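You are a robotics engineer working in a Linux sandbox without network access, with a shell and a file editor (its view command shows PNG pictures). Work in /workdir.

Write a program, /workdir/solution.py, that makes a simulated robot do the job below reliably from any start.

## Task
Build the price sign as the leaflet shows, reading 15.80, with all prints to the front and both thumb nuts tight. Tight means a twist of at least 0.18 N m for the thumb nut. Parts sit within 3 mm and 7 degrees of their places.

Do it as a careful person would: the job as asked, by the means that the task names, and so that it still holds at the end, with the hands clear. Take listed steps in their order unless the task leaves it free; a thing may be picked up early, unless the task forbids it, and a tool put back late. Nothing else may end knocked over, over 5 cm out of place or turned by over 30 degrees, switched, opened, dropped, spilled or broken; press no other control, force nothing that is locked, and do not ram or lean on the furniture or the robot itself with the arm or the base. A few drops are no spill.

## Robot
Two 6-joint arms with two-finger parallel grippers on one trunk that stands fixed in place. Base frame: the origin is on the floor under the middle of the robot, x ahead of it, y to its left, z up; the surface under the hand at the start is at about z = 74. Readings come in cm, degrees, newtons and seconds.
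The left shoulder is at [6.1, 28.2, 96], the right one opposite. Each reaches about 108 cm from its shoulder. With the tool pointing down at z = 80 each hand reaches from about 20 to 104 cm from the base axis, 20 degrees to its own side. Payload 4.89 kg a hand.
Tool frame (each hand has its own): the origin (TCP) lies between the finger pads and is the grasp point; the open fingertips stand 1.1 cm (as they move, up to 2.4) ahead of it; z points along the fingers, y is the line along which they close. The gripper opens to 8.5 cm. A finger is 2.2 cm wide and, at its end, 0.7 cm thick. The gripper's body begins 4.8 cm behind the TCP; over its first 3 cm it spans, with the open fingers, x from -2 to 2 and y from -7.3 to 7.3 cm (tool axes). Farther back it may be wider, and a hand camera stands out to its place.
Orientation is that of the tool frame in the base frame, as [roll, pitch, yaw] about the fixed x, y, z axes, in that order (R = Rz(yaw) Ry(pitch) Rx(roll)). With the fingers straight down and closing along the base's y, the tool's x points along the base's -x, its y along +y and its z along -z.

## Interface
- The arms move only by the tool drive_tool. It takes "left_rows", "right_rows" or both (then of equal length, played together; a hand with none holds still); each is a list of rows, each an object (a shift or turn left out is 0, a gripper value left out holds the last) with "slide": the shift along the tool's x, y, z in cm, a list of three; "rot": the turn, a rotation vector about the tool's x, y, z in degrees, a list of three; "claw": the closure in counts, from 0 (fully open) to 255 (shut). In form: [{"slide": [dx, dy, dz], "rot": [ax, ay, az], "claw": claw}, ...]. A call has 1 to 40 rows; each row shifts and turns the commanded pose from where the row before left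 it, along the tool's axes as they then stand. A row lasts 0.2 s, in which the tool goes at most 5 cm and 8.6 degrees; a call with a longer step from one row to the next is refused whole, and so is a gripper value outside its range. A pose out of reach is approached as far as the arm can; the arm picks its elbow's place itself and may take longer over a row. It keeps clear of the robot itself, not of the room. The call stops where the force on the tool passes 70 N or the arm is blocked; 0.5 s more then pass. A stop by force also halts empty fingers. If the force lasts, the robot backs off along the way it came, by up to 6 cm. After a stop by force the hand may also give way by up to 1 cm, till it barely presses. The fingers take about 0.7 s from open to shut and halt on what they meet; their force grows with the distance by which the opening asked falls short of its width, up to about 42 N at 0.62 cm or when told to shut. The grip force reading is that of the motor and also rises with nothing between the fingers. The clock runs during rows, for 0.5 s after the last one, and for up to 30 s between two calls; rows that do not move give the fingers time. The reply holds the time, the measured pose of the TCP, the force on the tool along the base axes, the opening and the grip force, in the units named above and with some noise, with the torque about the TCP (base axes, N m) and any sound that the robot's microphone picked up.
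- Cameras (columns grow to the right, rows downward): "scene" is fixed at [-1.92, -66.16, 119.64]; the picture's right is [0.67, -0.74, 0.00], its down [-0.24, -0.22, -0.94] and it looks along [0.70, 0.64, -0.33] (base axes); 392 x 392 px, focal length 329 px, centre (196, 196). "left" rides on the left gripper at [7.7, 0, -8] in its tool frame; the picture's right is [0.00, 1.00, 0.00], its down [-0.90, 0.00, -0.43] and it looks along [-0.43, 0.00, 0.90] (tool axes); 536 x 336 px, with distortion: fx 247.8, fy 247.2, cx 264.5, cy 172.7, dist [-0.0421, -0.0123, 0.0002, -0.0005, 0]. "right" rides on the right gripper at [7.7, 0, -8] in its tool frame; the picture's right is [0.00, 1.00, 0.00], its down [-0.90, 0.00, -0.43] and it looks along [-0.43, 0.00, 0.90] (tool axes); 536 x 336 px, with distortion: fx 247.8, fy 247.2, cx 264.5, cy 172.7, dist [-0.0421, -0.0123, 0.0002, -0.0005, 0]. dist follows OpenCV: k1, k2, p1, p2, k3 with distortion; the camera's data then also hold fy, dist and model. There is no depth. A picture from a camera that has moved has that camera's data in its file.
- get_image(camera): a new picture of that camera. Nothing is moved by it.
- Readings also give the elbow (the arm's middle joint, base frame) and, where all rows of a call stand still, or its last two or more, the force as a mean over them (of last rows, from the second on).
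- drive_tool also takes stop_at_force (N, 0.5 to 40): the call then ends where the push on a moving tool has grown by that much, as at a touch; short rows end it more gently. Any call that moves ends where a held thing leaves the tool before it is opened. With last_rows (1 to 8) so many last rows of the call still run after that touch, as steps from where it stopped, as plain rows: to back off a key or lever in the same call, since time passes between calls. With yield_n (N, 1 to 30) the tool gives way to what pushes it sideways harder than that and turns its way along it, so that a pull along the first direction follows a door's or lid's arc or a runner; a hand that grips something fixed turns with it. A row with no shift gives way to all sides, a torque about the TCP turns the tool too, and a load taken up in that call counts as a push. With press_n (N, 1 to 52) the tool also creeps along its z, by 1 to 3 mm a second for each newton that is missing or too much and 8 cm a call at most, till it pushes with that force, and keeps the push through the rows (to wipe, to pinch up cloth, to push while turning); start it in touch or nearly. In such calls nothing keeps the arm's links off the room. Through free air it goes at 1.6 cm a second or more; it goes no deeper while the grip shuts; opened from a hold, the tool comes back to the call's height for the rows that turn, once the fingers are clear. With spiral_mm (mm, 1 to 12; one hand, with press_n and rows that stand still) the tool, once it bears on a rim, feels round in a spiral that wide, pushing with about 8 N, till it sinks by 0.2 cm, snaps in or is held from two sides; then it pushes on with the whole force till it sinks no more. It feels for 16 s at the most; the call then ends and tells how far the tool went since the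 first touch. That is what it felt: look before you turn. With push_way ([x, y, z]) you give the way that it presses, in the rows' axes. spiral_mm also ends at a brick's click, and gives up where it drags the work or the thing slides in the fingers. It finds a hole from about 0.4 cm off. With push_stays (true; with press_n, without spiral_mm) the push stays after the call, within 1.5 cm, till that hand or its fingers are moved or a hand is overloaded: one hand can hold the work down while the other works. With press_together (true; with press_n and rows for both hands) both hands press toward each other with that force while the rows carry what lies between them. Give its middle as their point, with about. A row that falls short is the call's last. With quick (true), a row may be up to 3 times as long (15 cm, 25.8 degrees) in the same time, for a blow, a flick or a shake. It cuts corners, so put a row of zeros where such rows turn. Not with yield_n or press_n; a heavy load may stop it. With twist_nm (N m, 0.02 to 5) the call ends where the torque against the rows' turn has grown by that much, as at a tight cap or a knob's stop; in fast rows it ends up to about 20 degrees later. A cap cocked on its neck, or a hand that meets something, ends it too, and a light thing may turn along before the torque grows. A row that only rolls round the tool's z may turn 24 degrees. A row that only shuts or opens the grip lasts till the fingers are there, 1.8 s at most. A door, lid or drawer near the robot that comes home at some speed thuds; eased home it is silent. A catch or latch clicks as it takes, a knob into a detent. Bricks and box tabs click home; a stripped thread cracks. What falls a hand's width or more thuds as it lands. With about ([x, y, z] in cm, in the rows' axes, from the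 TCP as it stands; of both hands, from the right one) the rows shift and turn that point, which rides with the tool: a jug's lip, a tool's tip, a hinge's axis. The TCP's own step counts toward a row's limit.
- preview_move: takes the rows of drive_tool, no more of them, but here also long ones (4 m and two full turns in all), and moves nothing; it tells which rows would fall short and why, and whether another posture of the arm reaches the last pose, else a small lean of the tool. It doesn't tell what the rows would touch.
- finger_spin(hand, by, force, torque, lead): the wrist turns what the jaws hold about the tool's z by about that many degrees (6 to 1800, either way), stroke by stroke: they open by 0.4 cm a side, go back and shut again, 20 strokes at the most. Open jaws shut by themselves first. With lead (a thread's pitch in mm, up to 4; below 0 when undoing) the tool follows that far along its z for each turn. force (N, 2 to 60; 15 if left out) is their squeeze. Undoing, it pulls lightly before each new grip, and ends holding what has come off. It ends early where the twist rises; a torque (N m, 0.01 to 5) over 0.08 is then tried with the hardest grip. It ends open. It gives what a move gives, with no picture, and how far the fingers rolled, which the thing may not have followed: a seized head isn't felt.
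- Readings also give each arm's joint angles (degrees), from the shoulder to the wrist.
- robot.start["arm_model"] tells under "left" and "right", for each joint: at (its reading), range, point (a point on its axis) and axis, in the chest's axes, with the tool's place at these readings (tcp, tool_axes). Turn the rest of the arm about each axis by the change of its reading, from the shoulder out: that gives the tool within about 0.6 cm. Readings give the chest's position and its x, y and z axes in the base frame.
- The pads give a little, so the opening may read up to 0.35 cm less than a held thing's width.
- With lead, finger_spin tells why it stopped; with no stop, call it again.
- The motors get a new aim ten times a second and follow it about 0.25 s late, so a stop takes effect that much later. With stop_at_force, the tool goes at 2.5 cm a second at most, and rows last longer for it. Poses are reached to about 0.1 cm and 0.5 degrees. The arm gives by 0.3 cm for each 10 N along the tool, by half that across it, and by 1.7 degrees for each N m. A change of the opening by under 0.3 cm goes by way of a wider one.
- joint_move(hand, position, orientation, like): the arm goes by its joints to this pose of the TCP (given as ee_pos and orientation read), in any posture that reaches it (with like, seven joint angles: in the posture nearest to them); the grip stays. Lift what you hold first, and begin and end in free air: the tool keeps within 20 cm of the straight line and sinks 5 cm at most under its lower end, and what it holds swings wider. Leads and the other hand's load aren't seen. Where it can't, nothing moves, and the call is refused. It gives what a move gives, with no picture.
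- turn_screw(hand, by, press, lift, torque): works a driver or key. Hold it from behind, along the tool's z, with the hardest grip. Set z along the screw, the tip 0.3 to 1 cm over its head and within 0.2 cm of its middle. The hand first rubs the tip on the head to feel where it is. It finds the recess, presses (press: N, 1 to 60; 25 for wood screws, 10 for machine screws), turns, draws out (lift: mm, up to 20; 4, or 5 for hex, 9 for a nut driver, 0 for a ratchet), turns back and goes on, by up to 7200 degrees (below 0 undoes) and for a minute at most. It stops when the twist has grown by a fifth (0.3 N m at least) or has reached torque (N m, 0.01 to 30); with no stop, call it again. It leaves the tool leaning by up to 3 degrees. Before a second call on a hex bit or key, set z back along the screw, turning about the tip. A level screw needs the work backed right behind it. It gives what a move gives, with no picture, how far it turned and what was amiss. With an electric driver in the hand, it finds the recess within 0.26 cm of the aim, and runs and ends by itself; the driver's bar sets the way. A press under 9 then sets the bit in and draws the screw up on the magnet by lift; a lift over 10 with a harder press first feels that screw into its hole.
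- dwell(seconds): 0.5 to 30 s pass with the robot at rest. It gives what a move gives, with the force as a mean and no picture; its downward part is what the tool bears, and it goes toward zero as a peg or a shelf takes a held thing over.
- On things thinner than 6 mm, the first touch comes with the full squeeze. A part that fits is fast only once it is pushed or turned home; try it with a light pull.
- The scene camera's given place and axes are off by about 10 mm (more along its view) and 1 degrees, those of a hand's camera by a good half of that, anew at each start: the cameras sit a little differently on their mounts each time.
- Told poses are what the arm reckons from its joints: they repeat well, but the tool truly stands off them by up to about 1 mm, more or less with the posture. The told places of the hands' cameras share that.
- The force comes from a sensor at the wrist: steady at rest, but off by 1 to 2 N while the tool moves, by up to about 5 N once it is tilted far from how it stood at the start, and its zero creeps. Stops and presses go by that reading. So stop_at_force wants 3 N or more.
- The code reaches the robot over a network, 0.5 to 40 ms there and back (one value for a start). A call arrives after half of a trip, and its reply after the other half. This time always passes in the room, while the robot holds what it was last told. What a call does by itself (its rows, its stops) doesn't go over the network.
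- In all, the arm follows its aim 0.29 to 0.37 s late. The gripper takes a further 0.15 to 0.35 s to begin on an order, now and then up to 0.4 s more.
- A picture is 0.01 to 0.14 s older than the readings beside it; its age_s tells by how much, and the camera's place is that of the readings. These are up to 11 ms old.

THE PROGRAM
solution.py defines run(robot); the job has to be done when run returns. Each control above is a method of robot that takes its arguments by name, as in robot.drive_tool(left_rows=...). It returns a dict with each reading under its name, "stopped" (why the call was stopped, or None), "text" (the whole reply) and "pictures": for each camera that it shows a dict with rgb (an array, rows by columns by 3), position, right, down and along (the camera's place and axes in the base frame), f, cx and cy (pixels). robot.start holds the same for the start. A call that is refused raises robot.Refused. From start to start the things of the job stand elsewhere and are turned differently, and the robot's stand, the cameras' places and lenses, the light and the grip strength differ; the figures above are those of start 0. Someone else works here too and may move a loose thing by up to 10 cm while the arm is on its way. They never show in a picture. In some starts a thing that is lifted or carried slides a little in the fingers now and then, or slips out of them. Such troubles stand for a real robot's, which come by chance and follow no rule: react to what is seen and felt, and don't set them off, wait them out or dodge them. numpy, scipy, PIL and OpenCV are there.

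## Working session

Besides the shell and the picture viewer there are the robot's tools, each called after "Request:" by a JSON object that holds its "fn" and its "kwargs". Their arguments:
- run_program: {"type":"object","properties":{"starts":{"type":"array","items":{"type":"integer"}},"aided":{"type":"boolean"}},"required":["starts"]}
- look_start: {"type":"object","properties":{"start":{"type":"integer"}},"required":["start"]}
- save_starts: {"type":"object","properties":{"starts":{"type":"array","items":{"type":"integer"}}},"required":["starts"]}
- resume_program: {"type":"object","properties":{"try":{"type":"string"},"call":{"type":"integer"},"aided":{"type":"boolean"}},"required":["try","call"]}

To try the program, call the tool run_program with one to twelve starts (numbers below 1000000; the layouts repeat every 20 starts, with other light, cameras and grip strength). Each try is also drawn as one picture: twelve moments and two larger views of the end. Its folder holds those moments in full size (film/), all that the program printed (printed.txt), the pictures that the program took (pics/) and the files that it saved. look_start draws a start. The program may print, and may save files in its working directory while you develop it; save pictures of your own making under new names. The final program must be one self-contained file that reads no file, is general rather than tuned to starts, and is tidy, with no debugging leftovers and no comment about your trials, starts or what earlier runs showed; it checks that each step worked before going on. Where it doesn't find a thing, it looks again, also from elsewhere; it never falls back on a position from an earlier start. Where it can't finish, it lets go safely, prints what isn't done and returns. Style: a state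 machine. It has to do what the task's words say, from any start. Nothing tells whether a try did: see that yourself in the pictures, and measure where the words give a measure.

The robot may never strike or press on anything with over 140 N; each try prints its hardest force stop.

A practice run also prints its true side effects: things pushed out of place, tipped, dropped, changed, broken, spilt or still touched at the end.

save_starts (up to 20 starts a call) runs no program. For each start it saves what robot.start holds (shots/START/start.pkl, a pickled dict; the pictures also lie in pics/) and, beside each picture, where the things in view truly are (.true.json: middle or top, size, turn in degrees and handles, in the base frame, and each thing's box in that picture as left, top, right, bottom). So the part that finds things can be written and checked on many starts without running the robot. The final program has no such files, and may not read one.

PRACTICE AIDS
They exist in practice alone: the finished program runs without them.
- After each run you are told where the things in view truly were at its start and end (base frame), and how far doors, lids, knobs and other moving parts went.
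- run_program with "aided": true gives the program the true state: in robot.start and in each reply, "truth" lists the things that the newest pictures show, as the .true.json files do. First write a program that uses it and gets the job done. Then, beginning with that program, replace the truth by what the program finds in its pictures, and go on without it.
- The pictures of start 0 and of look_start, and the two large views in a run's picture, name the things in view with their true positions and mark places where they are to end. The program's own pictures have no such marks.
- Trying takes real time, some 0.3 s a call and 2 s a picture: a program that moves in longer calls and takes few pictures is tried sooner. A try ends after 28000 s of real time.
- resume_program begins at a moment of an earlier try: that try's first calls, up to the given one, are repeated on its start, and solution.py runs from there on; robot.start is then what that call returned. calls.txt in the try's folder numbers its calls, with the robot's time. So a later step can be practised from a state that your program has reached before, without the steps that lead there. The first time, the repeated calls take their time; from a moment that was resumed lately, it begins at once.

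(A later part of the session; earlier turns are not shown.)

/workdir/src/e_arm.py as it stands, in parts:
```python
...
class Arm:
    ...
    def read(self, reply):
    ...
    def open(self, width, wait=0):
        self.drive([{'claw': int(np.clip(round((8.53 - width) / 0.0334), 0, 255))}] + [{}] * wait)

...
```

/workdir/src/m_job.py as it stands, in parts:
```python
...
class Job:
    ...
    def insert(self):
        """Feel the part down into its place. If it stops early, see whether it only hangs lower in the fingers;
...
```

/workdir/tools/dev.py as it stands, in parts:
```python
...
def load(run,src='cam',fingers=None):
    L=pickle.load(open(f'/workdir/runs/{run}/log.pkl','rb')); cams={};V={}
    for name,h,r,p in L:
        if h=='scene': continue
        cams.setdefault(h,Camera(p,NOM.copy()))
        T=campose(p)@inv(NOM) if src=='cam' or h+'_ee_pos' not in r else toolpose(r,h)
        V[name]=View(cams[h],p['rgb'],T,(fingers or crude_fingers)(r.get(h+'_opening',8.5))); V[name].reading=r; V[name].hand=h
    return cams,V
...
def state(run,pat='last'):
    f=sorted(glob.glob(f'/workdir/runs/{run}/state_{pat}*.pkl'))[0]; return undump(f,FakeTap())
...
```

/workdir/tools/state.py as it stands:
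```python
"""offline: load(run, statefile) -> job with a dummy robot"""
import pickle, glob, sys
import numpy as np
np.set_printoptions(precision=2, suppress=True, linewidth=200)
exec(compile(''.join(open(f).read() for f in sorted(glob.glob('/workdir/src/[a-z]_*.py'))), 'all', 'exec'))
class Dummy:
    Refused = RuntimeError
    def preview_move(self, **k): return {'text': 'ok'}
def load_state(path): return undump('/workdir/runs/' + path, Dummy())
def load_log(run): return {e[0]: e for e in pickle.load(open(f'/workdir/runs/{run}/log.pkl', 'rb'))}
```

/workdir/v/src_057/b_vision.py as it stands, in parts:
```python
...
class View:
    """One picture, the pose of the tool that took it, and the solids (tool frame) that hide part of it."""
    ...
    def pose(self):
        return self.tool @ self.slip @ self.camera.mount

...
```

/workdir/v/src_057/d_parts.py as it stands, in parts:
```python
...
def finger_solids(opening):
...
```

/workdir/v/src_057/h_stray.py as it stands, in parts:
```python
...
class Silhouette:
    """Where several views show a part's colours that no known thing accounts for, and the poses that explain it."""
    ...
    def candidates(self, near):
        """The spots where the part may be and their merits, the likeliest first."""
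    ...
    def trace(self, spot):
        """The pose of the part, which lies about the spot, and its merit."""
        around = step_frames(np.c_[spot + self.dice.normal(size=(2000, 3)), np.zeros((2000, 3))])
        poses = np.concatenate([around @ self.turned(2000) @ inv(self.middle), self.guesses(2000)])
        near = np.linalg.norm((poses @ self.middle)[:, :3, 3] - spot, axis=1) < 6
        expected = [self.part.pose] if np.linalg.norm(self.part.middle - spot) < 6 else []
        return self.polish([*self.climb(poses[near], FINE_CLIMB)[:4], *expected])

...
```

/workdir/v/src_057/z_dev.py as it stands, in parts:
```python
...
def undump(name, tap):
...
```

```bash
cd /workdir && sed -n 1,135p src/g_scene.py; sed -n 1,14p src/a_geom.py; cat drops.py; cat tools/t33.py tools/t36.py; cat tools/samples.py
```

```text
# ---------------------------------------------------------------- what stands where

SHAPES = {'base': base_solids, 'post': post_solids, 'bar': bar_solids, 'board': board_solids, 'rail': rail_solids,
          'nut': nut_solids, 'star': star_solids, 'leaflet': leaflet_solids, 'post rack': post_holder_solids,
          'tile rack': lambda: rack_solids(26, 0.92), 'board rack': lambda: rack_solids(24, 0.5),
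          'star rack': lambda: rack_solids(9, 0.5)}
LOADS = {'tile rack': [('tile', x, 0) for x in RACK_SLOTS], 'post rack': [('post', -3.5, 0), ('post', 3.5, 180)],
         'board rack': [('board', 0, 0)], 'star rack': [('star', 0, 0)]}
PATCHES = {
    'base': [Patch('orange', 1.5, both(30.3), both(8.9)), Patch('plain', 1.5, both(10), both(1.1, -3.4), None)],
    'rail': [Patch('orange', 1.2, both(29.2), both(2.4))],
    'bar': [Patch('dark', 1.2, both(24.4), both(1.8)), Patch('plain', 1.2, both(24.4), both(6), None)],
    'nut': [Patch('dark', 1.2, both(2.1), both(2.1)), Patch('plain', 1.2, both(6), both(6), None)],
    'tile rack': [Patch('wood', 2.0, both(26), both(4.4))],
    'star rack': [Patch('wood', 2.0, both(9), both(4.4))],
    'board rack': [Patch('wood', 2.0, both(24), both(4.4))],
    'post rack': [Patch('wood', 0.8, both(12), both(6))],
    'leaflet': [Patch('white', 0.8, both(42), (0.2, 1.4), None), Patch('table', 0, both(42), (-2.5, -0.6), None),
                Patch('white', 4, both(42), (-1, 5))],
}
RIDER_PATCHES = {'tile': ('print', 2.0), 'star': ('red', 6.0), 'board': ('cool', 24.0)}
KIT = ('base', 'leaflet', 'tile rack', 'tile rack', 'star rack', 'board rack', 'post rack', 'rail', 'bar', 'nut', 'nut')
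LEAST_MATCH = {'base': 0.27, 'leaflet': 0.14, 'tile rack': 0.45, 'star rack': 0.48, 'board rack': 0.27,
               'post rack': 0.28, 'rail': 0.5, 'bar': 0.52, 'nut': 0.68}
SLOTS = {'tile rack': (26, RACK_FLOOR), 'board rack': (24, RACK_FLOOR), 'star rack': (9, RACK_FLOOR), 'base': (23, PLATE)}
ON_TABLE = spread(1.5, 1.5, 0.03, 0.03, 0.03, 8)
SURE = 0.46
STILL = (0, 1)


class Thing(Body):
    """A part, a rack or the base. What stands in a carrier moves with it."""

    def __init__(self, kind, pose, carrier=None):
        self.kind, self.carrier, self.home, self.print = kind, carrier, None, None
        self.placed, self.astray = False, False
        self.name = 'unread' if kind == 'tile' else kind
        super().__init__(tile_solids(self.name) if kind == 'tile' else SHAPES[kind](), pose)

    def label(self, name):
        if self.kind == 'tile':
            self.name, self.solids = name, tile_solids(name)

    @property
    def height(self):
        return bounds(self.solids)[1][2]

    @property
    def middle(self):
        return apply(self.pose, np.mean(bounds(self.solids), 0))

    @property
    def root(self):
        return self.carrier or self


class Scene:
    """The things found so far, the walls and, while both hands are at one part, the one that keeps still."""

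    def __init__(self):
        self.things, self.front_edge, self.left_edge = [], 20.0, 80.0
        self.hand = []

    @property
    def back_edge(self):
        """The table reaches at least as far as the leaflet's stand."""
        return min([t.pose[0, 3] + 21 for t in self.every('leaflet')] + [115.0])

    def walls(self):
        """The walls, and the robot's own trunk."""
        return [Body([box('unknown', (-30, 20), both(90), (0, 100))], np.eye(4)),
                Body([box('unknown', (-60, 160), (0, 30), (0, 220))], shift(y=self.left_edge)),
                Body([box('unknown', (0, 30), (-160, 160), (0, 220))], shift(x=self.back_edge))]

    def shapes(self, but):
        """All but that thing as obstacles, each in its true shape."""
        return Obstacles(pieces([t for t in self.things if t is not but]) + self.walls(), TABLE_HEIGHT)

    def map(self, views):
        return Map(views, (self.front_edge + 1, self.back_edge - 4), (-56, self.left_edge - 1))

    def every(self, kind):
        return [t for t in self.things if t.kind == kind]

    def riders(self, thing):
        return [t for t in self.things if t.carrier is thing]

    def whole(self, thing):
        """The thing and what stands in it, as one body."""
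        extra = [s.moved(inv(thing.pose) @ t.pose) for t in self.riders(thing) for s in t.solids]
        return Body(thing.solids + extra, thing.pose)

    def move(self, thing, pose):
        for rider in self.riders(thing):
            rider.pose = pose @ inv(thing.pose) @ rider.pose
        thing.pose = pose

    def around(self, thing):
        """What else may hide the thing in a picture."""
        return self.hand + [t for t in self.things
                            if thing not in (t, t.carrier) and np.linalg.norm(t.pose[:2, 3] - thing.pose[:2, 3]) < 35]

    def refine(self, thing, views, reach):
        """Fit a thing that is within reach (cm) of its pose to the views; gives the share of confirmed edges."""
        body, others = self.whole(thing), self.around(thing)
        length = np.ptp(bounds(thing.solids), axis=0)[0]
        swing = STILL if thing.kind == 'nut' else (min(12, 70 * reach / length), 9)
        snap(body, views, others, step_grid((reach, 17), (reach, 17), STILL, STILL, STILL, swing))
        fit = Fit(views, {body: ON_TABLE}, others, reaches=(4, 2.5))
        self.move(thing, planar(*body.pose[:2, 3], TABLE_HEIGHT, yaw_of(body.pose)))
        return fit.support(body)

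    def confirm(self, thing, view):
        """Touch up a thing's pose if the view shows it about there; else leave it and give False."""
        was, body = thing.pose, self.whole(thing)
        fit = Fit([view], {body: spread(0.15, 0.15, 0.03, 0.03, 0.03, 0.4)}, self.around(thing), reaches=(4, 2.5))
        self.move(thing, planar(*body.pose[:2, 3], TABLE_HEIGHT, yaw_of(body.pose)))
        note('confirm', fit.support(body))
        if fit.support(body) > SURE or self.refine(thing, [view], 1.0) > SURE:
            return True
        self.move(thing, was)
        return False

    def align(self, views, thing):
        """Correct the views' poses by a thing whose pose is taken as right."""
        Fit(views, {}, self.around(thing), [self.whole(thing)], slip=spread(0.15, 0.15, 0.1, 0.2, 0.2, 0.3),
            reaches=(4, 2.5))

    def measure(self, part, views, steps, allowed):
        """The share of a part's edges that the views confirm, and its pose relative to where it is taken to be."""
        bodies, others = [Body(part.solids, part.pose) for _ in range(2)], self.around(part)
        snap(bodies[1], views, others, steps)
        shares = [Fit(views, {body: allowed}, others, reaches=(3, 2)).share(body) for body in bodies]
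from copy import copy
from functools import cached_property
from itertools import chain, islice, product

import cv2
import numpy as np
from scipy.spatial.transform import Rotation


# ---------------------------------------------------------------- frames (cm, degrees)

def frame(pos=(0, 0, 0), rot=None):
    T = np.eye(4)
    T[:3, 3] = pos


_Job = Job
DROP_KINDS = ('tile', 'post', 'bar', 'board', 'rail', 'nut', 'star')
SKIP = ()
CHANCE = 0.3


class Job(_Job):
    """emulated slips"""
    def carry(self):
        if not hasattr(self, 'rng'):
            self.rng, self.dropped = np.random.default_rng(int(abs(self.robot.start['right_ee_pos'][0] * 100))), set()
        first = self.step not in self.dropped
        self.dropped.add(self.step)
        if not first or self.part.kind not in DROP_KINDS or self.rng.random() > CHANCE:
            return _Job.carry(self)
        arm = self.arm
        path = arm.route(self.over(self.seat(self.grip.seat_yaw), self.how.hover), self.obstacles(arm))
        if path is None:
            raise Trouble('no way')
        rows = []
        k = int(self.rng.integers(1, max(2, len(path) - 2)))
        for T in path[:k + 3][:39]:
            step = frame_step(inv(arm.aim) @ T)
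            rows.append({'slide': step[:3].tolist(), 'rot': np.degrees(step[3:]).tolist()})
            arm.aim = T
        rows[min(k, len(rows) - 1)]['claw'] = int((8.53 - self.how.width - 1.5) / 0.0334)
        arm.read(self.robot.drive_tool(**{f'{arm.side}_rows': rows})); arm.aim = arm.pose
        print('DROP', self.robot.calls, self.part.name); note('DROP', self.part.name)
        return 'recover'
exec(open('/workdir/tools/samples.py').read())
OLD=['table','orange','black','yellow','red','white','wood','teal','steel','mirror','paper','hole','unknown']
def renew(t):
    t.solids=tile_solids(t.name) if t.kind=='tile' else SHAPES[t.kind]()
def wire(v,part,im,col):
    e=Edges(v,part,[],2.0,0.5)
    if len(e.points):
        for p in e.project()[0]: cv2.circle(im,tuple(np.round(((p+.5)*4-.5)*8).astype(int)),8,col,-1,cv2.LINE_AA,3)
def crop(v,part,t,n=150):
    im=cv2.resize(np.clip(v.rgb,0,255).astype(np.uint8)[...,::-1],None,fx=4,fy=4); wire(v,part,im,(255,255,0))
    c=v.pixels(np.array(t['centre']))*4; d=np.linalg.norm(v.pose[:3,3]-t['centre']); r=4*max(28,int(248*max(t['size'])*0.62/d))
    return cv2.resize(cv2.getRectSubPix(im,(2*r,2*r),tuple(map(float,c))),(n,n),interpolation=cv2.INTER_AREA)
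def cen(part): lo,hi=bounds(part.solids); return apply(part.pose,(lo+hi)/2)
def each():
    fitted={}
    for name,job,wide,close,t,prev in samples():
        if name in('101_219','102_168'): continue
        for x in job.scene.things+[job.part]: renew(x)
        for v in wide+close: v.masks=finger_solids(v.opening)
        extra=fitted.setdefault(name[:3],[])
        job.scene.things+=extra
        yield name,job,wide,close,t
        extra.append(job.part)
if __name__=='__main__':
  ims=[]
  for name,job,wide,close,t in each():
    part=job.part; t0=time.time()
    S=Silhouette(part,close,job.scene); t1=time.time()
    NOTES=None if len(sys.argv)>1 else NOTES
    part.pose,share=S.trace(np.array(t['centre'])+[.7,-.7,.5]); s,tot=S.weigh(part.pose[None]); q=s[0]/tot[0]; ok=orient(part,close) if part.kind in('tile','star','board') else ''
    print(name,part.name,'err',np.round(cen(part)-t['centre'],2),'tilt',round(tilt_of(part.pose)),t['tilt'],'yaw',round(yaw_of(part.pose)),t['yaw'],'share %.2f q %.2f'%(share,q),ok,'t %.1f %.1f'%(t1-t0,time.time()-t1),flush=True)
    im=np.hstack([crop(v,part,t,125) for v in close[:2]]); cv2.putText(im,name+' '+part.name,(2,12),0,.42,(255,255,255)); ims.append(im)
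  cv2.imwrite('/workdir/pics/a.png',tile_imgs(ims,6))
__name__='x'; exec(open('/workdir/tools/t33.py').read())
for name,job,wide,close,t in each():
    part=job.part; t0=time.time()
    S=Silhouette(part,wide,job.scene); out=[]
    for c,m in S.candidates(part.pose[:3,3]): out.append('%.1f m%.2f'%(np.linalg.norm(c-t['centre']),m))
    print(name,part.name,len(wide),' | '.join(out),'%.0fs'%(time.time()-t0),flush=True)
    part.pose,_=Silhouette(part,close,job.scene).trace(np.array(t['centre']))
exec(open('/workdir/tools/dev.py').read())
NOTES=open('/dev/null','w')
def samples():
    for run in sorted(glob.glob('/workdir/runs/024_*')):
        run=os.path.basename(run); job0,V=fullviews(run); S=json.load(open(f'/workdir/runs/{run}/samples.json')); prev=[]
        for first,mid,last,t in S:
            job=undump(f'/workdir/runs/{run}/state_drop_{last}.pkl',FakeTap())
            wide=[v for v in V if first<v.call<=mid]; close=[v for v in V if mid<v.call<=last]
            ts=[u for v in close for u in truths(v,job.part.name) if np.linalg.norm(np.array(u['centre'])-t['centre'])<1.5]
            t=ts[-1] if ts else t
            for x in [job.part]: x.solids=tile_solids(x.name) if x.kind=='tile' else SHAPES[x.kind]()
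            for v in V:
                if v.label.startswith('read') and job.part.kind in('tile','star','board'):
                    o=Thing(job.part.kind,job.part.home[0].pose@job.part.home[1],job.part.home[0]); o.label(job.part.name)
                    if np.linalg.norm(v.pixels(apply(o.carrier.pose,(0,0,4)))-[268,138])<60: job.part.print=print_on(v,o)
            job.scene.things=[x for x in job.scene.things if x.kind!='lump']
            yield f'{run[-3:]}_{last}',job,wide,close,t,list(prev)
            prev.append((job.part,t))
```

```bash
cd /workdir && (python tools/t33.py > /tmp/t33_old.txt 2>&1 &) ; python tools/t36.py > /tmp/t36_old.txt 2>&1; sleep 1; cat /tmp/t33_old.txt | cut -c1-130 | tail -50; tail -50 /tmp/t36_old.txt
```

```text
Traceback (most recent call last):
  File "/workdir/tools/t33.py", line 26, in <module>
    for name,job,wide,close,t in each():
                                 ~~~~^^
  File "/workdir/tools/t33.py", line 16, in each
    for name,job,wide,close,t,prev in samples():
                                      ~~~~~~~^^
  File "<string>", line 5, in samples
  File "<string>", line 144, in fullviews
  File "<string>", line 111, in state
  File "z_dev", line 58, in undump
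ValueError: min() iterable argument is empty
Traceback (most recent call last):
  File "/workdir/tools/t36.py", line 2, in <module>
    for name,job,wide,close,t in each():
                                 ~~~~^^
  File "<string>", line 16, in each
  File "<string>", line 5, in samples
  File "<string>", line 144, in fullviews
  File "<string>", line 111, in state
  File "z_dev", line 58, in undump
ValueError: min() iterable argument is empty
```

```bash
cd /workdir && ls runs | tail -42 | tr '\n' ' '; ls runs/061_start259/pics | grep -c png; ls runs/061_start259/pics | sort -n | head -12 | tr '\n' ' '; sed -n 90,159p src/z_dev.py; df -h /workdir | tail -1
```

```text
056_start238 057_start260 057_start261 057_start262 057_start263 057_start264 057_start265 057_start266 057_start267 057_start268 057_start269 057_start270 057_start271 058_start272 058_start273 058_start274 058_start275 058_start276 058_start277 058_start278 058_start279 058_start296 058_start297 058_start298 058_start299 059_start245 059_start246 059_start247 059_start248 059_start249 059_start250 059_start251 059_start252 060_start250 061_start253 061_start254 061_start255 061_start256 061_start257 061_start258 061_start259 061_start280 517
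000_left.json 000_left.png 000_right.json 000_right.png 000_scene.json 000_scene.png 001_left.json 001_left.png 002_right.json 002_right.png 008_left.json 008_left.png def truth_of(job, thing):
    T = where(job, thing)
    c = apply(T, (0, 0, TRUE_HEIGHT.get(thing.kind, 2.0) / 2))
    found = [t for n, ts in job.robot.seen.items() if TRUE_NAMES.get(n) == thing.name for t in ts]
    if not found: return None
    t = min(found, key=lambda t: np.linalg.norm(np.array(t['centre']) - c))
    twins = [o for o in job.scene.things if o.name == thing.name and o is not thing]
    if any(np.linalg.norm(o.pose[:2, 3] - t['centre'][:2]) < 1.5 for o in twins): return None
    return t, (np.array(t['centre']) - c) @ T[:3, :3], 0 if thing.kind == 'nut' else wrap(t['yaw'] - yaw_of(T), 180 if thing.kind in ('bar', 'rail') or 'rack' in thing.kind else 360)


def error(job, thing):
    r = truth_of(job, thing)
    return 'err ?' if r is None else f'err {r[1][0]:.2f} {r[1][1]:.2f} {r[1][2]:.2f} yaw {r[2]:.1f} tilt {r[0]["tilt"]}'


def look(job, where):
    if job.robot.seen and LOOK:
        job.arm.look(); check(job, where)


LOOK = True


def check(job, where):
    """compare all with the truth"""
    held = job.part if job.arm.load is not None else None
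    for thing in job.scene.things + ([held] if held else []):
        r = truth_of(job, thing)
        if r is None or thing.astray: continue
        t, d, dy = r
        odd = np.linalg.norm(d) > (0.24 if thing is held else 0.35 if thing.placed else 0.7) or abs(dy) > 4 or t['tilt'] > (1 if thing is held else 4)
        key = np.round(d * 3).tolist() if thing is held else t['centre']
        if odd and getattr(thing, 'told', None) != key:
            thing.told = key
            line = f'EVENT {job.robot.calls} {job.robot.label} {where}: {thing.name} {"held" if thing is held else ""} {error(job, thing)} {t["foot_top_z"]} open {job.arm.opening}'
            note(line); print(line)


def traced(job, oriented):
    t = truth_of(job, job.part)
    line = f'TRACED {job.robot.calls} {job.part.name} at {np.round(job.part.middle, 1)} tilt {tilt_of(job.part.pose):.0f} {oriented}'
    if t: line += f' err {np.round(np.array(t[0]["centre"]) - job.part.middle, 2)} tilt {t[0]["tilt"]}'
    note(line); print(line)


def run(robot):
    np.set_printoptions(precision=2, suppress=True, linewidth=200)
    global NOTES
    NOTES = open('notes.txt', 'w')
    t0 = time.time()
    if RESUME:
        tap = Tap(robot, int(RESUME.split('_')[-1][:-4]))
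        job = undump('/workdir/runs/' + RESUME, tap)
    else:
        tap = Tap(robot)
        job = Job(tap)
    try:
        while job.state != 'end':
            tap.label = f'{job.state} {getattr(job.part, "name", "")}'
            dump(job, tap, f'state_{job.state}_{tap.calls}.pkl') if job.state in DUMP else None
            print(f'[{tap.calls}] {tap.clock:.0f}s {tap.label}', flush=True, file=NOTES)
            if STOP and STOP(job): break
            job.advance()
    except Exception:
        traceback.print_exc(file=NOTES); NOTES.flush(); print('CRASH', tap.label, traceback.format_exc().strip().split('\n')[-1])
    job.report()
    pickle.dump(tap.log, open('log.pkl', 'wb'))
    dump(job, tap, f'state_last_{tap.calls}.pkl')
    print('step', job.step, 'calls', tap.calls, 'pictures', sum(l[1] == 'get_image' for l in tap.log), 'real', round(time.time() - t0), 'own', round(time.time() - t0 - sum(l[-1] for l in tap.log)), 'clock', tap.clock)
/dev/vda        252G   11G   71G  14% /
```

```bash
cd /workdir && cat > tools/falls.py <<'E'
"""offline samples of fallen parts from drops runs: falls(prefixes) -> name, job, wide, close, truth"""
exec(open('/workdir/tools/state.py').read())
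from PIL import Image
import os, time
NOTES = open('/dev/null', 'w')
def falls(*prefixes):
    for run in sorted(r for p in prefixes for r in glob.glob(f'/workdir/runs/{p}*')):
        if not os.path.exists(run + '/log.pkl'): continue
        log = pickle.load(open(run + '/log.pkl', 'rb'))
        pics = sorted((f for f in glob.glob(run + '/pics/*.png') if not os.path.basename(f).startswith('000')), key=lambda f: int(os.path.basename(f).split('_')[0]))
        images = [e for e in log if e[1] == 'get_image']
        if len(pics) != len(images): print('mismatch', run, len(pics), len(images)); continue
        file = {e[0]: f for e, f in zip(images, pics)}
        states = sorted(int(f.split('_')[-1][:-4]) for f in glob.glob(run + '/state_examine_*.pkl'))
        byn = {e[0]: e for e in log}
        def view(job, n):
            side = byn[n][3]['camera']; arm = job.arms[side]
            k = max(m for m in byn if m < n and byn[m][1] == 'drive_tool'); arm.read(byn[k][4])
            return View(arm.camera, np.array(Image.open(file[n]).convert('RGB')), arm.pose, finger_solids(arm.opening))
        for n in states:
            job = undump(f'{run}/state_examine_{n}.pkl', Dummy())
            if not job.leads: continue
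            close, m = [], n + 1
            while m in byn and byn[m][2].startswith('examine') and len(close) < 3 and (m == n + 1 or m - 1 not in states):
                if m in file: close.append(m)
                m += 1
            wide, m = [], n
            while m in byn and byn[m][2].startswith('recover'):
                if m in file: wide.insert(0, m)
                m -= 1
            ts = []
            for m in close + wide:
                tr = byn[m][4].get('truth'); tr = tr.get('things', []) if isinstance(tr, dict) else tr or []
                ts += [t for t in tr if TRUE_NAMES.get(t['name']) == job.part.name]
            twins = [o for o in job.scene.things if o.name == job.part.name]
            ts = [t for t in ts if not any(np.linalg.norm(o.pose[:2, 3] - t['centre'][:2]) < 1.5 for o in twins)]
            if ts: yield f'{os.path.basename(run)}:{n}', job, [view(job, m) for m in wide], [view(job, m) for m in close], ts[0]
E
cat > tools/t70.py <<'E'
exec(open('/workdir/tools/falls.py').read())
seen=set()
for name,job,wide,close,t in falls(*sys.argv[1:]):
    part=job.part; c=np.array(t['centre']); key=(name[:12],part.name,tuple(np.round(c)))
    spot=job.leads[0]; out=f'{name} {part.name:6s} tilt {t["tilt"]:3.0f}'
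    if key in seen: continue
    if len(close)>1 and np.linalg.norm(spot-c)<5:
        seen.add(key)
        S=Silhouette(part,close,job.scene)
        try: pose,merit=S.trace(spot)
        except TypeError: pose,merit=S.trace(spot,[part.pose] if np.linalg.norm(part.middle-spot)<6 else [])
        out+=f' close err {np.linalg.norm((pose@S.middle)[:3,3]-c):5.2f} m {merit:.2f}'
    else: out+=' '*24
    if wide:
        S=Silhouette(part,wide[:2],job.scene)
        L=[(x if np.ndim(x)==1 else (x@S.middle)[:3,3],m) for x,m in S.candidates(part.middle)]
        out+=' wide '+' | '.join(f'{np.linalg.norm(x-c):4.1f} m{m:.2f}' for x,m in L[:3])
    print(out,flush=True)
E
(timeout 560 python tools/t70.py 059 > /tmp/t70_old_a.txt 2>&1 &); timeout 560 python tools/t70.py 061 > /tmp/t70_old_b.txt 2>&1; tail -n 100 /tmp/t70_old_a.txt /tmp/t70_old_b.txt | cut -c1-150 | grep -v "tilt ... *$" | wc -l; head -5 /tmp/t70_old_b.txt
```

```text
125
061_start253:286 unit   tilt   0 close err  0.13 m 0.75 wide  0.1 m0.77
061_start253:364 post   tilt   0 close err  0.06 m 0.68 wide  0.1 m0.81 | 23.9 m0.31 | 34.1 m0.27
061_start253:643 nut    tilt 180 close err  0.05 m 0.67 wide  2.5 m0.38 | 20.4 m0.22 | 19.6 m0.20
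061_start253:680 nut    tilt   0 close err  0.06 m 0.88
061_start253:751 nut    tilt  90 close err  0.03 m 0.82 wide  0.1 m0.69 | 34.6 m0.28 | 34.1 m0.19
```

```bash
cd /workdir && sleep 20; pgrep -f t70.py; cat /tmp/t70_old_a.txt /tmp/t70_old_b.txt | cut -c1-120 | sed 's/_start/_/' | grep -v "tilt ... *$"
```

```text
059_245:284 post   tilt   0 close err  0.10 m 0.75 wide  0.3 m0.59 | 22.5 m0.39
059_245:507 board  tilt  95 close err  0.16 m 0.87 wide  0.3 m0.72 | 59.0 m0.38 | 10.2 m0.18
059_246:202 0      tilt   0 close err  0.03 m 0.91 wide  0.0 m0.79 |  0.4 m0.61
059_246:302 post   tilt  85 close err  0.23 m 0.79 wide  0.3 m0.70 |  0.1 m0.65 | 56.3 m0.27
059_246:334 post   tilt   0 close err  0.03 m 0.76
059_246:626 nut    tilt   0 close err  0.06 m 0.91 wide  0.1 m0.86 | 44.2 m0.16 | 43.5 m0.03
059_246:731 star   tilt  90 close err  0.11 m 0.91 wide  0.1 m0.87 |  0.2 m0.87 |  0.2 m0.87
059_247:149 .      tilt   0 close err  0.09 m 0.88 wide  0.1 m0.77 | 28.1 m0.22 | 22.0 m0.05
059_247:214 8      tilt 109 close err  0.13 m 0.83 wide  0.1 m0.92 |  0.1 m0.92
059_247:247 8      tilt 180 close err  0.08 m 0.84
059_247:320 8      tilt  90 close err  0.02 m 0.96
059_247:356 8      tilt   0 close err  0.08 m 0.89
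059_247:457 unit   tilt  90 close err  0.15 m 0.82 wide  0.1 m0.91 |  0.1 m0.91 |  0.1 m0.91
059_247:487 unit   tilt   0 close err  0.04 m 0.84
059_247:600 post   tilt  90 close err  0.02 m 0.83 wide  0.1 m0.81 |  0.0 m0.74 | 39.5 m0.56
059_247:635 post   tilt   0 close err  0.03 m 0.71
059_247:811 board  tilt   0 close err  0.19 m 0.67 wide  0.9 m0.86 | 49.3 m0.58 | 38.0 m0.44
059_247:915 rail   tilt  90 close err  0.10 m 0.91 wide  0.1 m0.81 | 34.8 m0.00 | 23.5 m-0.01
059_247:947 rail   tilt  90 close err  0.05 m 0.95
059_247:978 rail   tilt  90 close err  0.06 m 0.95
059_247:1008 rail   tilt  90 close err  0.03 m 0.94
059_247:1099 rail   tilt   0 close err  0.05 m 0.88
059_248:265 post   tilt   0                         wide 11.0 m0.32 | 19.1 m0.31
059_248:505 board  tilt  90 close err  0.02 m 0.95 wide  0.1 m0.82 |  0.1 m0.81 | 12.4 m0.14
059_248:522 board  tilt  90 close err  0.10 m 0.96
059_249:120 5      tilt  90 close err  0.08 m 0.91 wide  0.2 m0.81 |  0.2 m0.81
059_249:153 5      tilt   0 close err  0.03 m 0.82
059_249:291 0      tilt   0 close err  0.09 m 0.57 wide  0.2 m0.59 |  0.8 m0.55
059_249:328 0      tilt   0 close err  0.07 m 0.91
059_249:400 unit   tilt   0 close err  0.11 m 0.80 wide  0.3 m0.79 |  0.3 m0.71
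059_249:429 unit   tilt   0 close err  0.05 m 0.77
059_249:696 rail   tilt   0                         wide 14.1 m0.39 | 40.4 m0.39 | 16.3 m0.36
059_249:737 rail   tilt   0 close err  0.17 m 0.90
059_249:789 rail   tilt   0 close err  0.12 m 0.88 wide 34.8 m0.33 | 18.0 m0.24 | 16.2 m0.19
059_249:934 star   tilt 105 close err  0.07 m 0.83 wide  3.4 m0.41 | 24.4 m-0.20
059_250:90 1      tilt   0 close err  0.13 m 0.88 wide  0.1 m0.88 | 13.0 m0.14
059_250:158 5      tilt  90 close err  0.12 m 0.87 wide  0.1 m0.83 |  0.1 m0.81
059_250:191 5      tilt   0 close err  0.04 m 0.83
059_250:262 .      tilt   0 close err  0.23 m 0.76 wide  0.1 m0.75 | 12.4 m0.48
059_251:91 1      tilt   0 close err  0.10 m 0.78 wide  0.4 m0.70 | 23.7 m0.51 | 21.9 m-0.00
059_251:180 5      tilt  90 close err  0.11 m 0.79 wide  0.2 m0.73 |  0.2 m0.70 | 16.5 m-0.05
059_251:212 5      tilt   0 close err  0.03 m 0.90
059_251:278 .      tilt  90 close err  0.06 m 0.89 wide  0.1 m0.88
059_251:311 .      tilt   0 close err  0.05 m 0.87
059_251:384 8      tilt  90 close err  0.11 m 0.96 wide  0.1 m0.95 |  0.1 m0.95 |  0.1 m0.95
059_251:413 8      tilt  90 close err  0.01 m 0.98
059_251:445 8      tilt 180 close err  0.10 m 0.84
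059_251:474 8      tilt  90 close err  0.10 m 0.89
059_251:504 8      tilt   0 close err  0.05 m 0.85
059_251:574 0      tilt   0 close err  0.09 m 0.63 wide  1.8 m0.42 |  2.2 m0.32
059_251:603 0      tilt   0 close err  0.07 m 0.91
059_251:714 post   tilt  90 close err  0.08 m 0.84 wide  0.2 m0.78 |  0.2 m0.78 | 41.2 m0.32
059_251:749 post   tilt   0 close err  0.03 m 0.76
059_251:922 board  tilt  91 close err  0.11 m 0.91 wide  0.2 m0.81 |  0.2 m0.81 |  3.2 m0.39
059_251:1052 rail   tilt   0 close err  0.04 m 0.88 wide  0.1 m0.77 | 65.0 m0.25 | 62.7 m0.17
059_251:1082 rail   tilt   0 close err  0.04 m 0.91
059_252:113 1      tilt 110 close err  0.03 m 0.87 wide  0.0 m0.90 |  0.0 m0.90
059_252:145 1      tilt 180 close err  0.10 m 0.87
059_252:175 1      tilt  90 close err  0.02 m 0.99
059_252:255 1      tilt  90 close err  0.10 m 0.98 wide  0.1 m0.94
059_252:287 1      tilt   0 close err  0.03 m 0.95
059_252:547 post   tilt  60 close err  0.10 m 0.70 wide  0.1 m0.64 |  5.1 m0.15
059_252:580 post   tilt   0 close err  0.08 m 0.77
059_252:635 1      tilt  19 close err  0.04 m 0.79 wide  0.1 m0.62
059_252:669 1      tilt   0 close err  0.03 m 0.86
059_252:729 5      tilt  15 close err  0.06 m 0.68 wide  0.2 m0.70
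059_252:760 5      tilt   0 close err  0.08 m 0.81
059_252:818 .      tilt   0 close err  0.10 m 0.62 wide  0.2 m0.71
059_252:990 board  tilt   0 close err  0.05 m 0.65 wide  0.2 m0.67 | 44.0 m0.34 | 50.4 m0.19
059_252:1136 nut    tilt  42 close err  0.13 m 0.87 wide  1.0 m0.42 |  0.4 m0.36 | 63.3 m0.33
059_252:1166 nut    tilt   0 close err  0.04 m 0.91
059_252:1273 star   tilt  90 close err  0.06 m 0.88 wide  0.2 m0.85 |  0.2 m0.85 | 70.4 m0.35
061_253:286 unit   tilt   0 close err  0.13 m 0.75 wide  0.1 m0.77
061_253:364 post   tilt   0 close err  0.06 m 0.68 wide  0.1 m0.81 | 23.9 m0.31 | 34.1 m0.27
061_253:643 nut    tilt 180 close err  0.05 m 0.67 wide  2.5 m0.38 | 20.4 m0.22 | 19.6 m0.20
061_253:680 nut    tilt   0 close err  0.06 m 0.88
061_253:751 nut    tilt  90 close err  0.03 m 0.82 wide  0.1 m0.69 | 34.6 m0.28 | 34.1 m0.19
061_253:785 nut    tilt   0 close err  0.07 m 0.92
061_254:90 1      tilt   0 close err  0.08 m 0.92 wide  0.0 m0.87 |  0.0 m0.87
061_254:120 1      tilt   0 close err  0.04 m 0.92
061_254:187 5      tilt  90 close err  0.08 m 0.92 wide  0.2 m0.94 |  0.1 m0.93 |  0.2 m0.93
061_254:217 5      tilt   0 close err  0.10 m 0.86
061_254:248 5      tilt  90 close err  0.03 m 0.90 wide  0.4 m0.82 |  0.4 m0.81
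061_254:537 post   tilt   0 close err  0.04 m 0.74 wide  0.0 m0.68 | 22.6 m0.49 | 34.1 m0.37
061_254:606 bar    tilt   0 close err  0.08 m 0.97 wide  0.1 m0.96 |  2.8 m0.74 | 45.7 m0.08
061_254:638 bar    tilt   0 close err  0.06 m 0.98 wide  0.1 m0.98 | 41.7 m0.18 | 52.3 m0.13
061_255:304 post   tilt   0                         wide 24.7 m0.42 | 24.7 m0.40 | 37.1 m0.39
061_255:393 bar    tilt   0 close err  0.18 m 0.98 wide  0.1 m0.96 | 35.7 m0.24 | 40.5 m0.22
061_255:608 rail   tilt   0 close err  0.17 m 0.87 wide  0.1 m0.92 | 28.2 m0.24 | 51.8 m0.00
061_256:173 8      tilt   0 close err  0.13 m 0.71 wide  0.7 m0.63 | 32.0 m0.59 | 28.6 m0.41
061_256:424 bar    tilt   0 close err  0.14 m 0.89 wide  0.1 m0.93 |  2.0 m0.79 | 42.2 m0.00
061_256:602 rail   tilt   0 close err  0.07 m 0.90 wide  0.0 m0.86 | 43.6 m0.00 | 39.1 m0.00
061_256:630 rail   tilt   0 close err  0.12 m 0.90
061_256:704 nut    tilt 180 close err  0.10 m 0.78 wide  0.2 m0.62 |  0.7 m0.58 | 41.9 m0.24
061_256:735 nut    tilt  90 close err  0.16 m 0.80
061_257:297 post   tilt   0 close err  0.04 m 0.71 wide  0.1 m0.78 | 32.1 m0.31 | 41.7 m0.20
061_258:266 post   tilt  90 close err  0.02 m 0.90 wide  0.1 m0.83 |  0.1 m0.77 | 41.1 m0.44
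061_258:298 post   tilt  90 close err  0.04 m 0.79 wide  0.1 m0.78 | 32.3 m0.47 | 25.7 m0.45
061_258:327 post   tilt   0 close err  0.04 m 0.80
061_258:915 nut    tilt  90 close err  0.08 m 0.78 wide  0.1 m0.72 | 15.1 m0.27 | 14.7 m0.24
061_258:942 nut    tilt   0 close err  0.11 m 0.90
061_259:228 unit   tilt  90 close err  0.06 m 0.89 wide  0.0 m0.86 |  0.0 m0.85 |  7.5 m0.20
061_259:262 unit   tilt   0 close err  0.06 m 0.80
061_259:357 post   tilt  72 close err  1.92 m 0.22 wide  0.2 m0.73 | 11.0 m0.47 |  6.6 m0.33
061_259:795 post   tilt  73                         wide 13.0 m0.43 | 19.5 m0.41 | 21.4 m0.33
061_259:844 post   tilt  73 close err  3.34 m 0.28 wide  0.2 m0.85 |  0.1 m0.77 |  0.8 m0.65
061_259:1142 post   tilt  90 close err  0.08 m 0.83
061_259:1171 post   tilt   0 close err  0.04 m 0.73
061_259:1319 board  tilt  90                         wide 44.5 m0.30 | 24.6 m0.11 | 28.9 m0.07
061_259:1382 board  tilt  90 close err 15.98 m 0.18 wide  1.1 m0.70 |  3.1 m0.61 | 47.2 m0.30
061_280:118 5      tilt  90 close err  0.05 m 0.93 wide  0.1 m0.82 |  7.8 m-0.03
061_280:148 5      tilt   0 close err  0.08 m 0.87
061_280:338 post   tilt  90 close err  0.03 m 0.78 wide  0.0 m0.72 |  0.0 m0.72 | 34.5 m0.50
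061_280:367 post   tilt   0 close err  0.02 m 0.73
061_280:606 rail   tilt   0 close err  0.05 m 0.89 wide  0.1 m0.85 | 16.3 m0.25 | 44.9 m0.00
061_280:635 rail   tilt   0 close err  0.07 m 0.90
061_280:718 nut    tilt  42                         wide 28.0 m0.64 | 57.6 m0.26 | 67.7 m0.24
061_280:743 nut    tilt  42                         wide 28.1 m0.57 | 68.9 m0.21 | 58.8 m0.20
061_280:886 nut    tilt 180 close err  0.05 m 0.81 wide  0.0 m0.68 |  0.9 m0.44 | 60.5 m-0.12
061_280:916 nut    tilt  90 close err  0.04 m 0.86
061_280:1017 star   tilt  23                         wide 66.5 m0.60 | 64.9 m0.41 | 15.4 m0.30
061_280:1079 star   tilt  23                         wide 66.3 m0.50 | 19.8 m0.39 | 63.1 m0.29
061_280:1139 star   tilt  23                         wide 66.8 m0.51 | 60.4 m0.34 | 53.4 m0.33
061_280:1199 star   tilt  23                         wide 65.8 m0.51 | 55.5 m0.26 | 57.9 m0.21
061_280:1259 star   tilt  23                         wide 61.9 m0.37 | 20.9 m0.36 | 64.3 m0.36
061_280:1318 star   tilt  23                         wide 13.1 m-0.02 |  5.6 m-0.03 |  6.6 m-0.03
061_280:2147 star   tilt  23 close err  0.01 m 0.56 wide  0.7 m0.43 | 19.8 m0.24 | 21.8 m0.16
```

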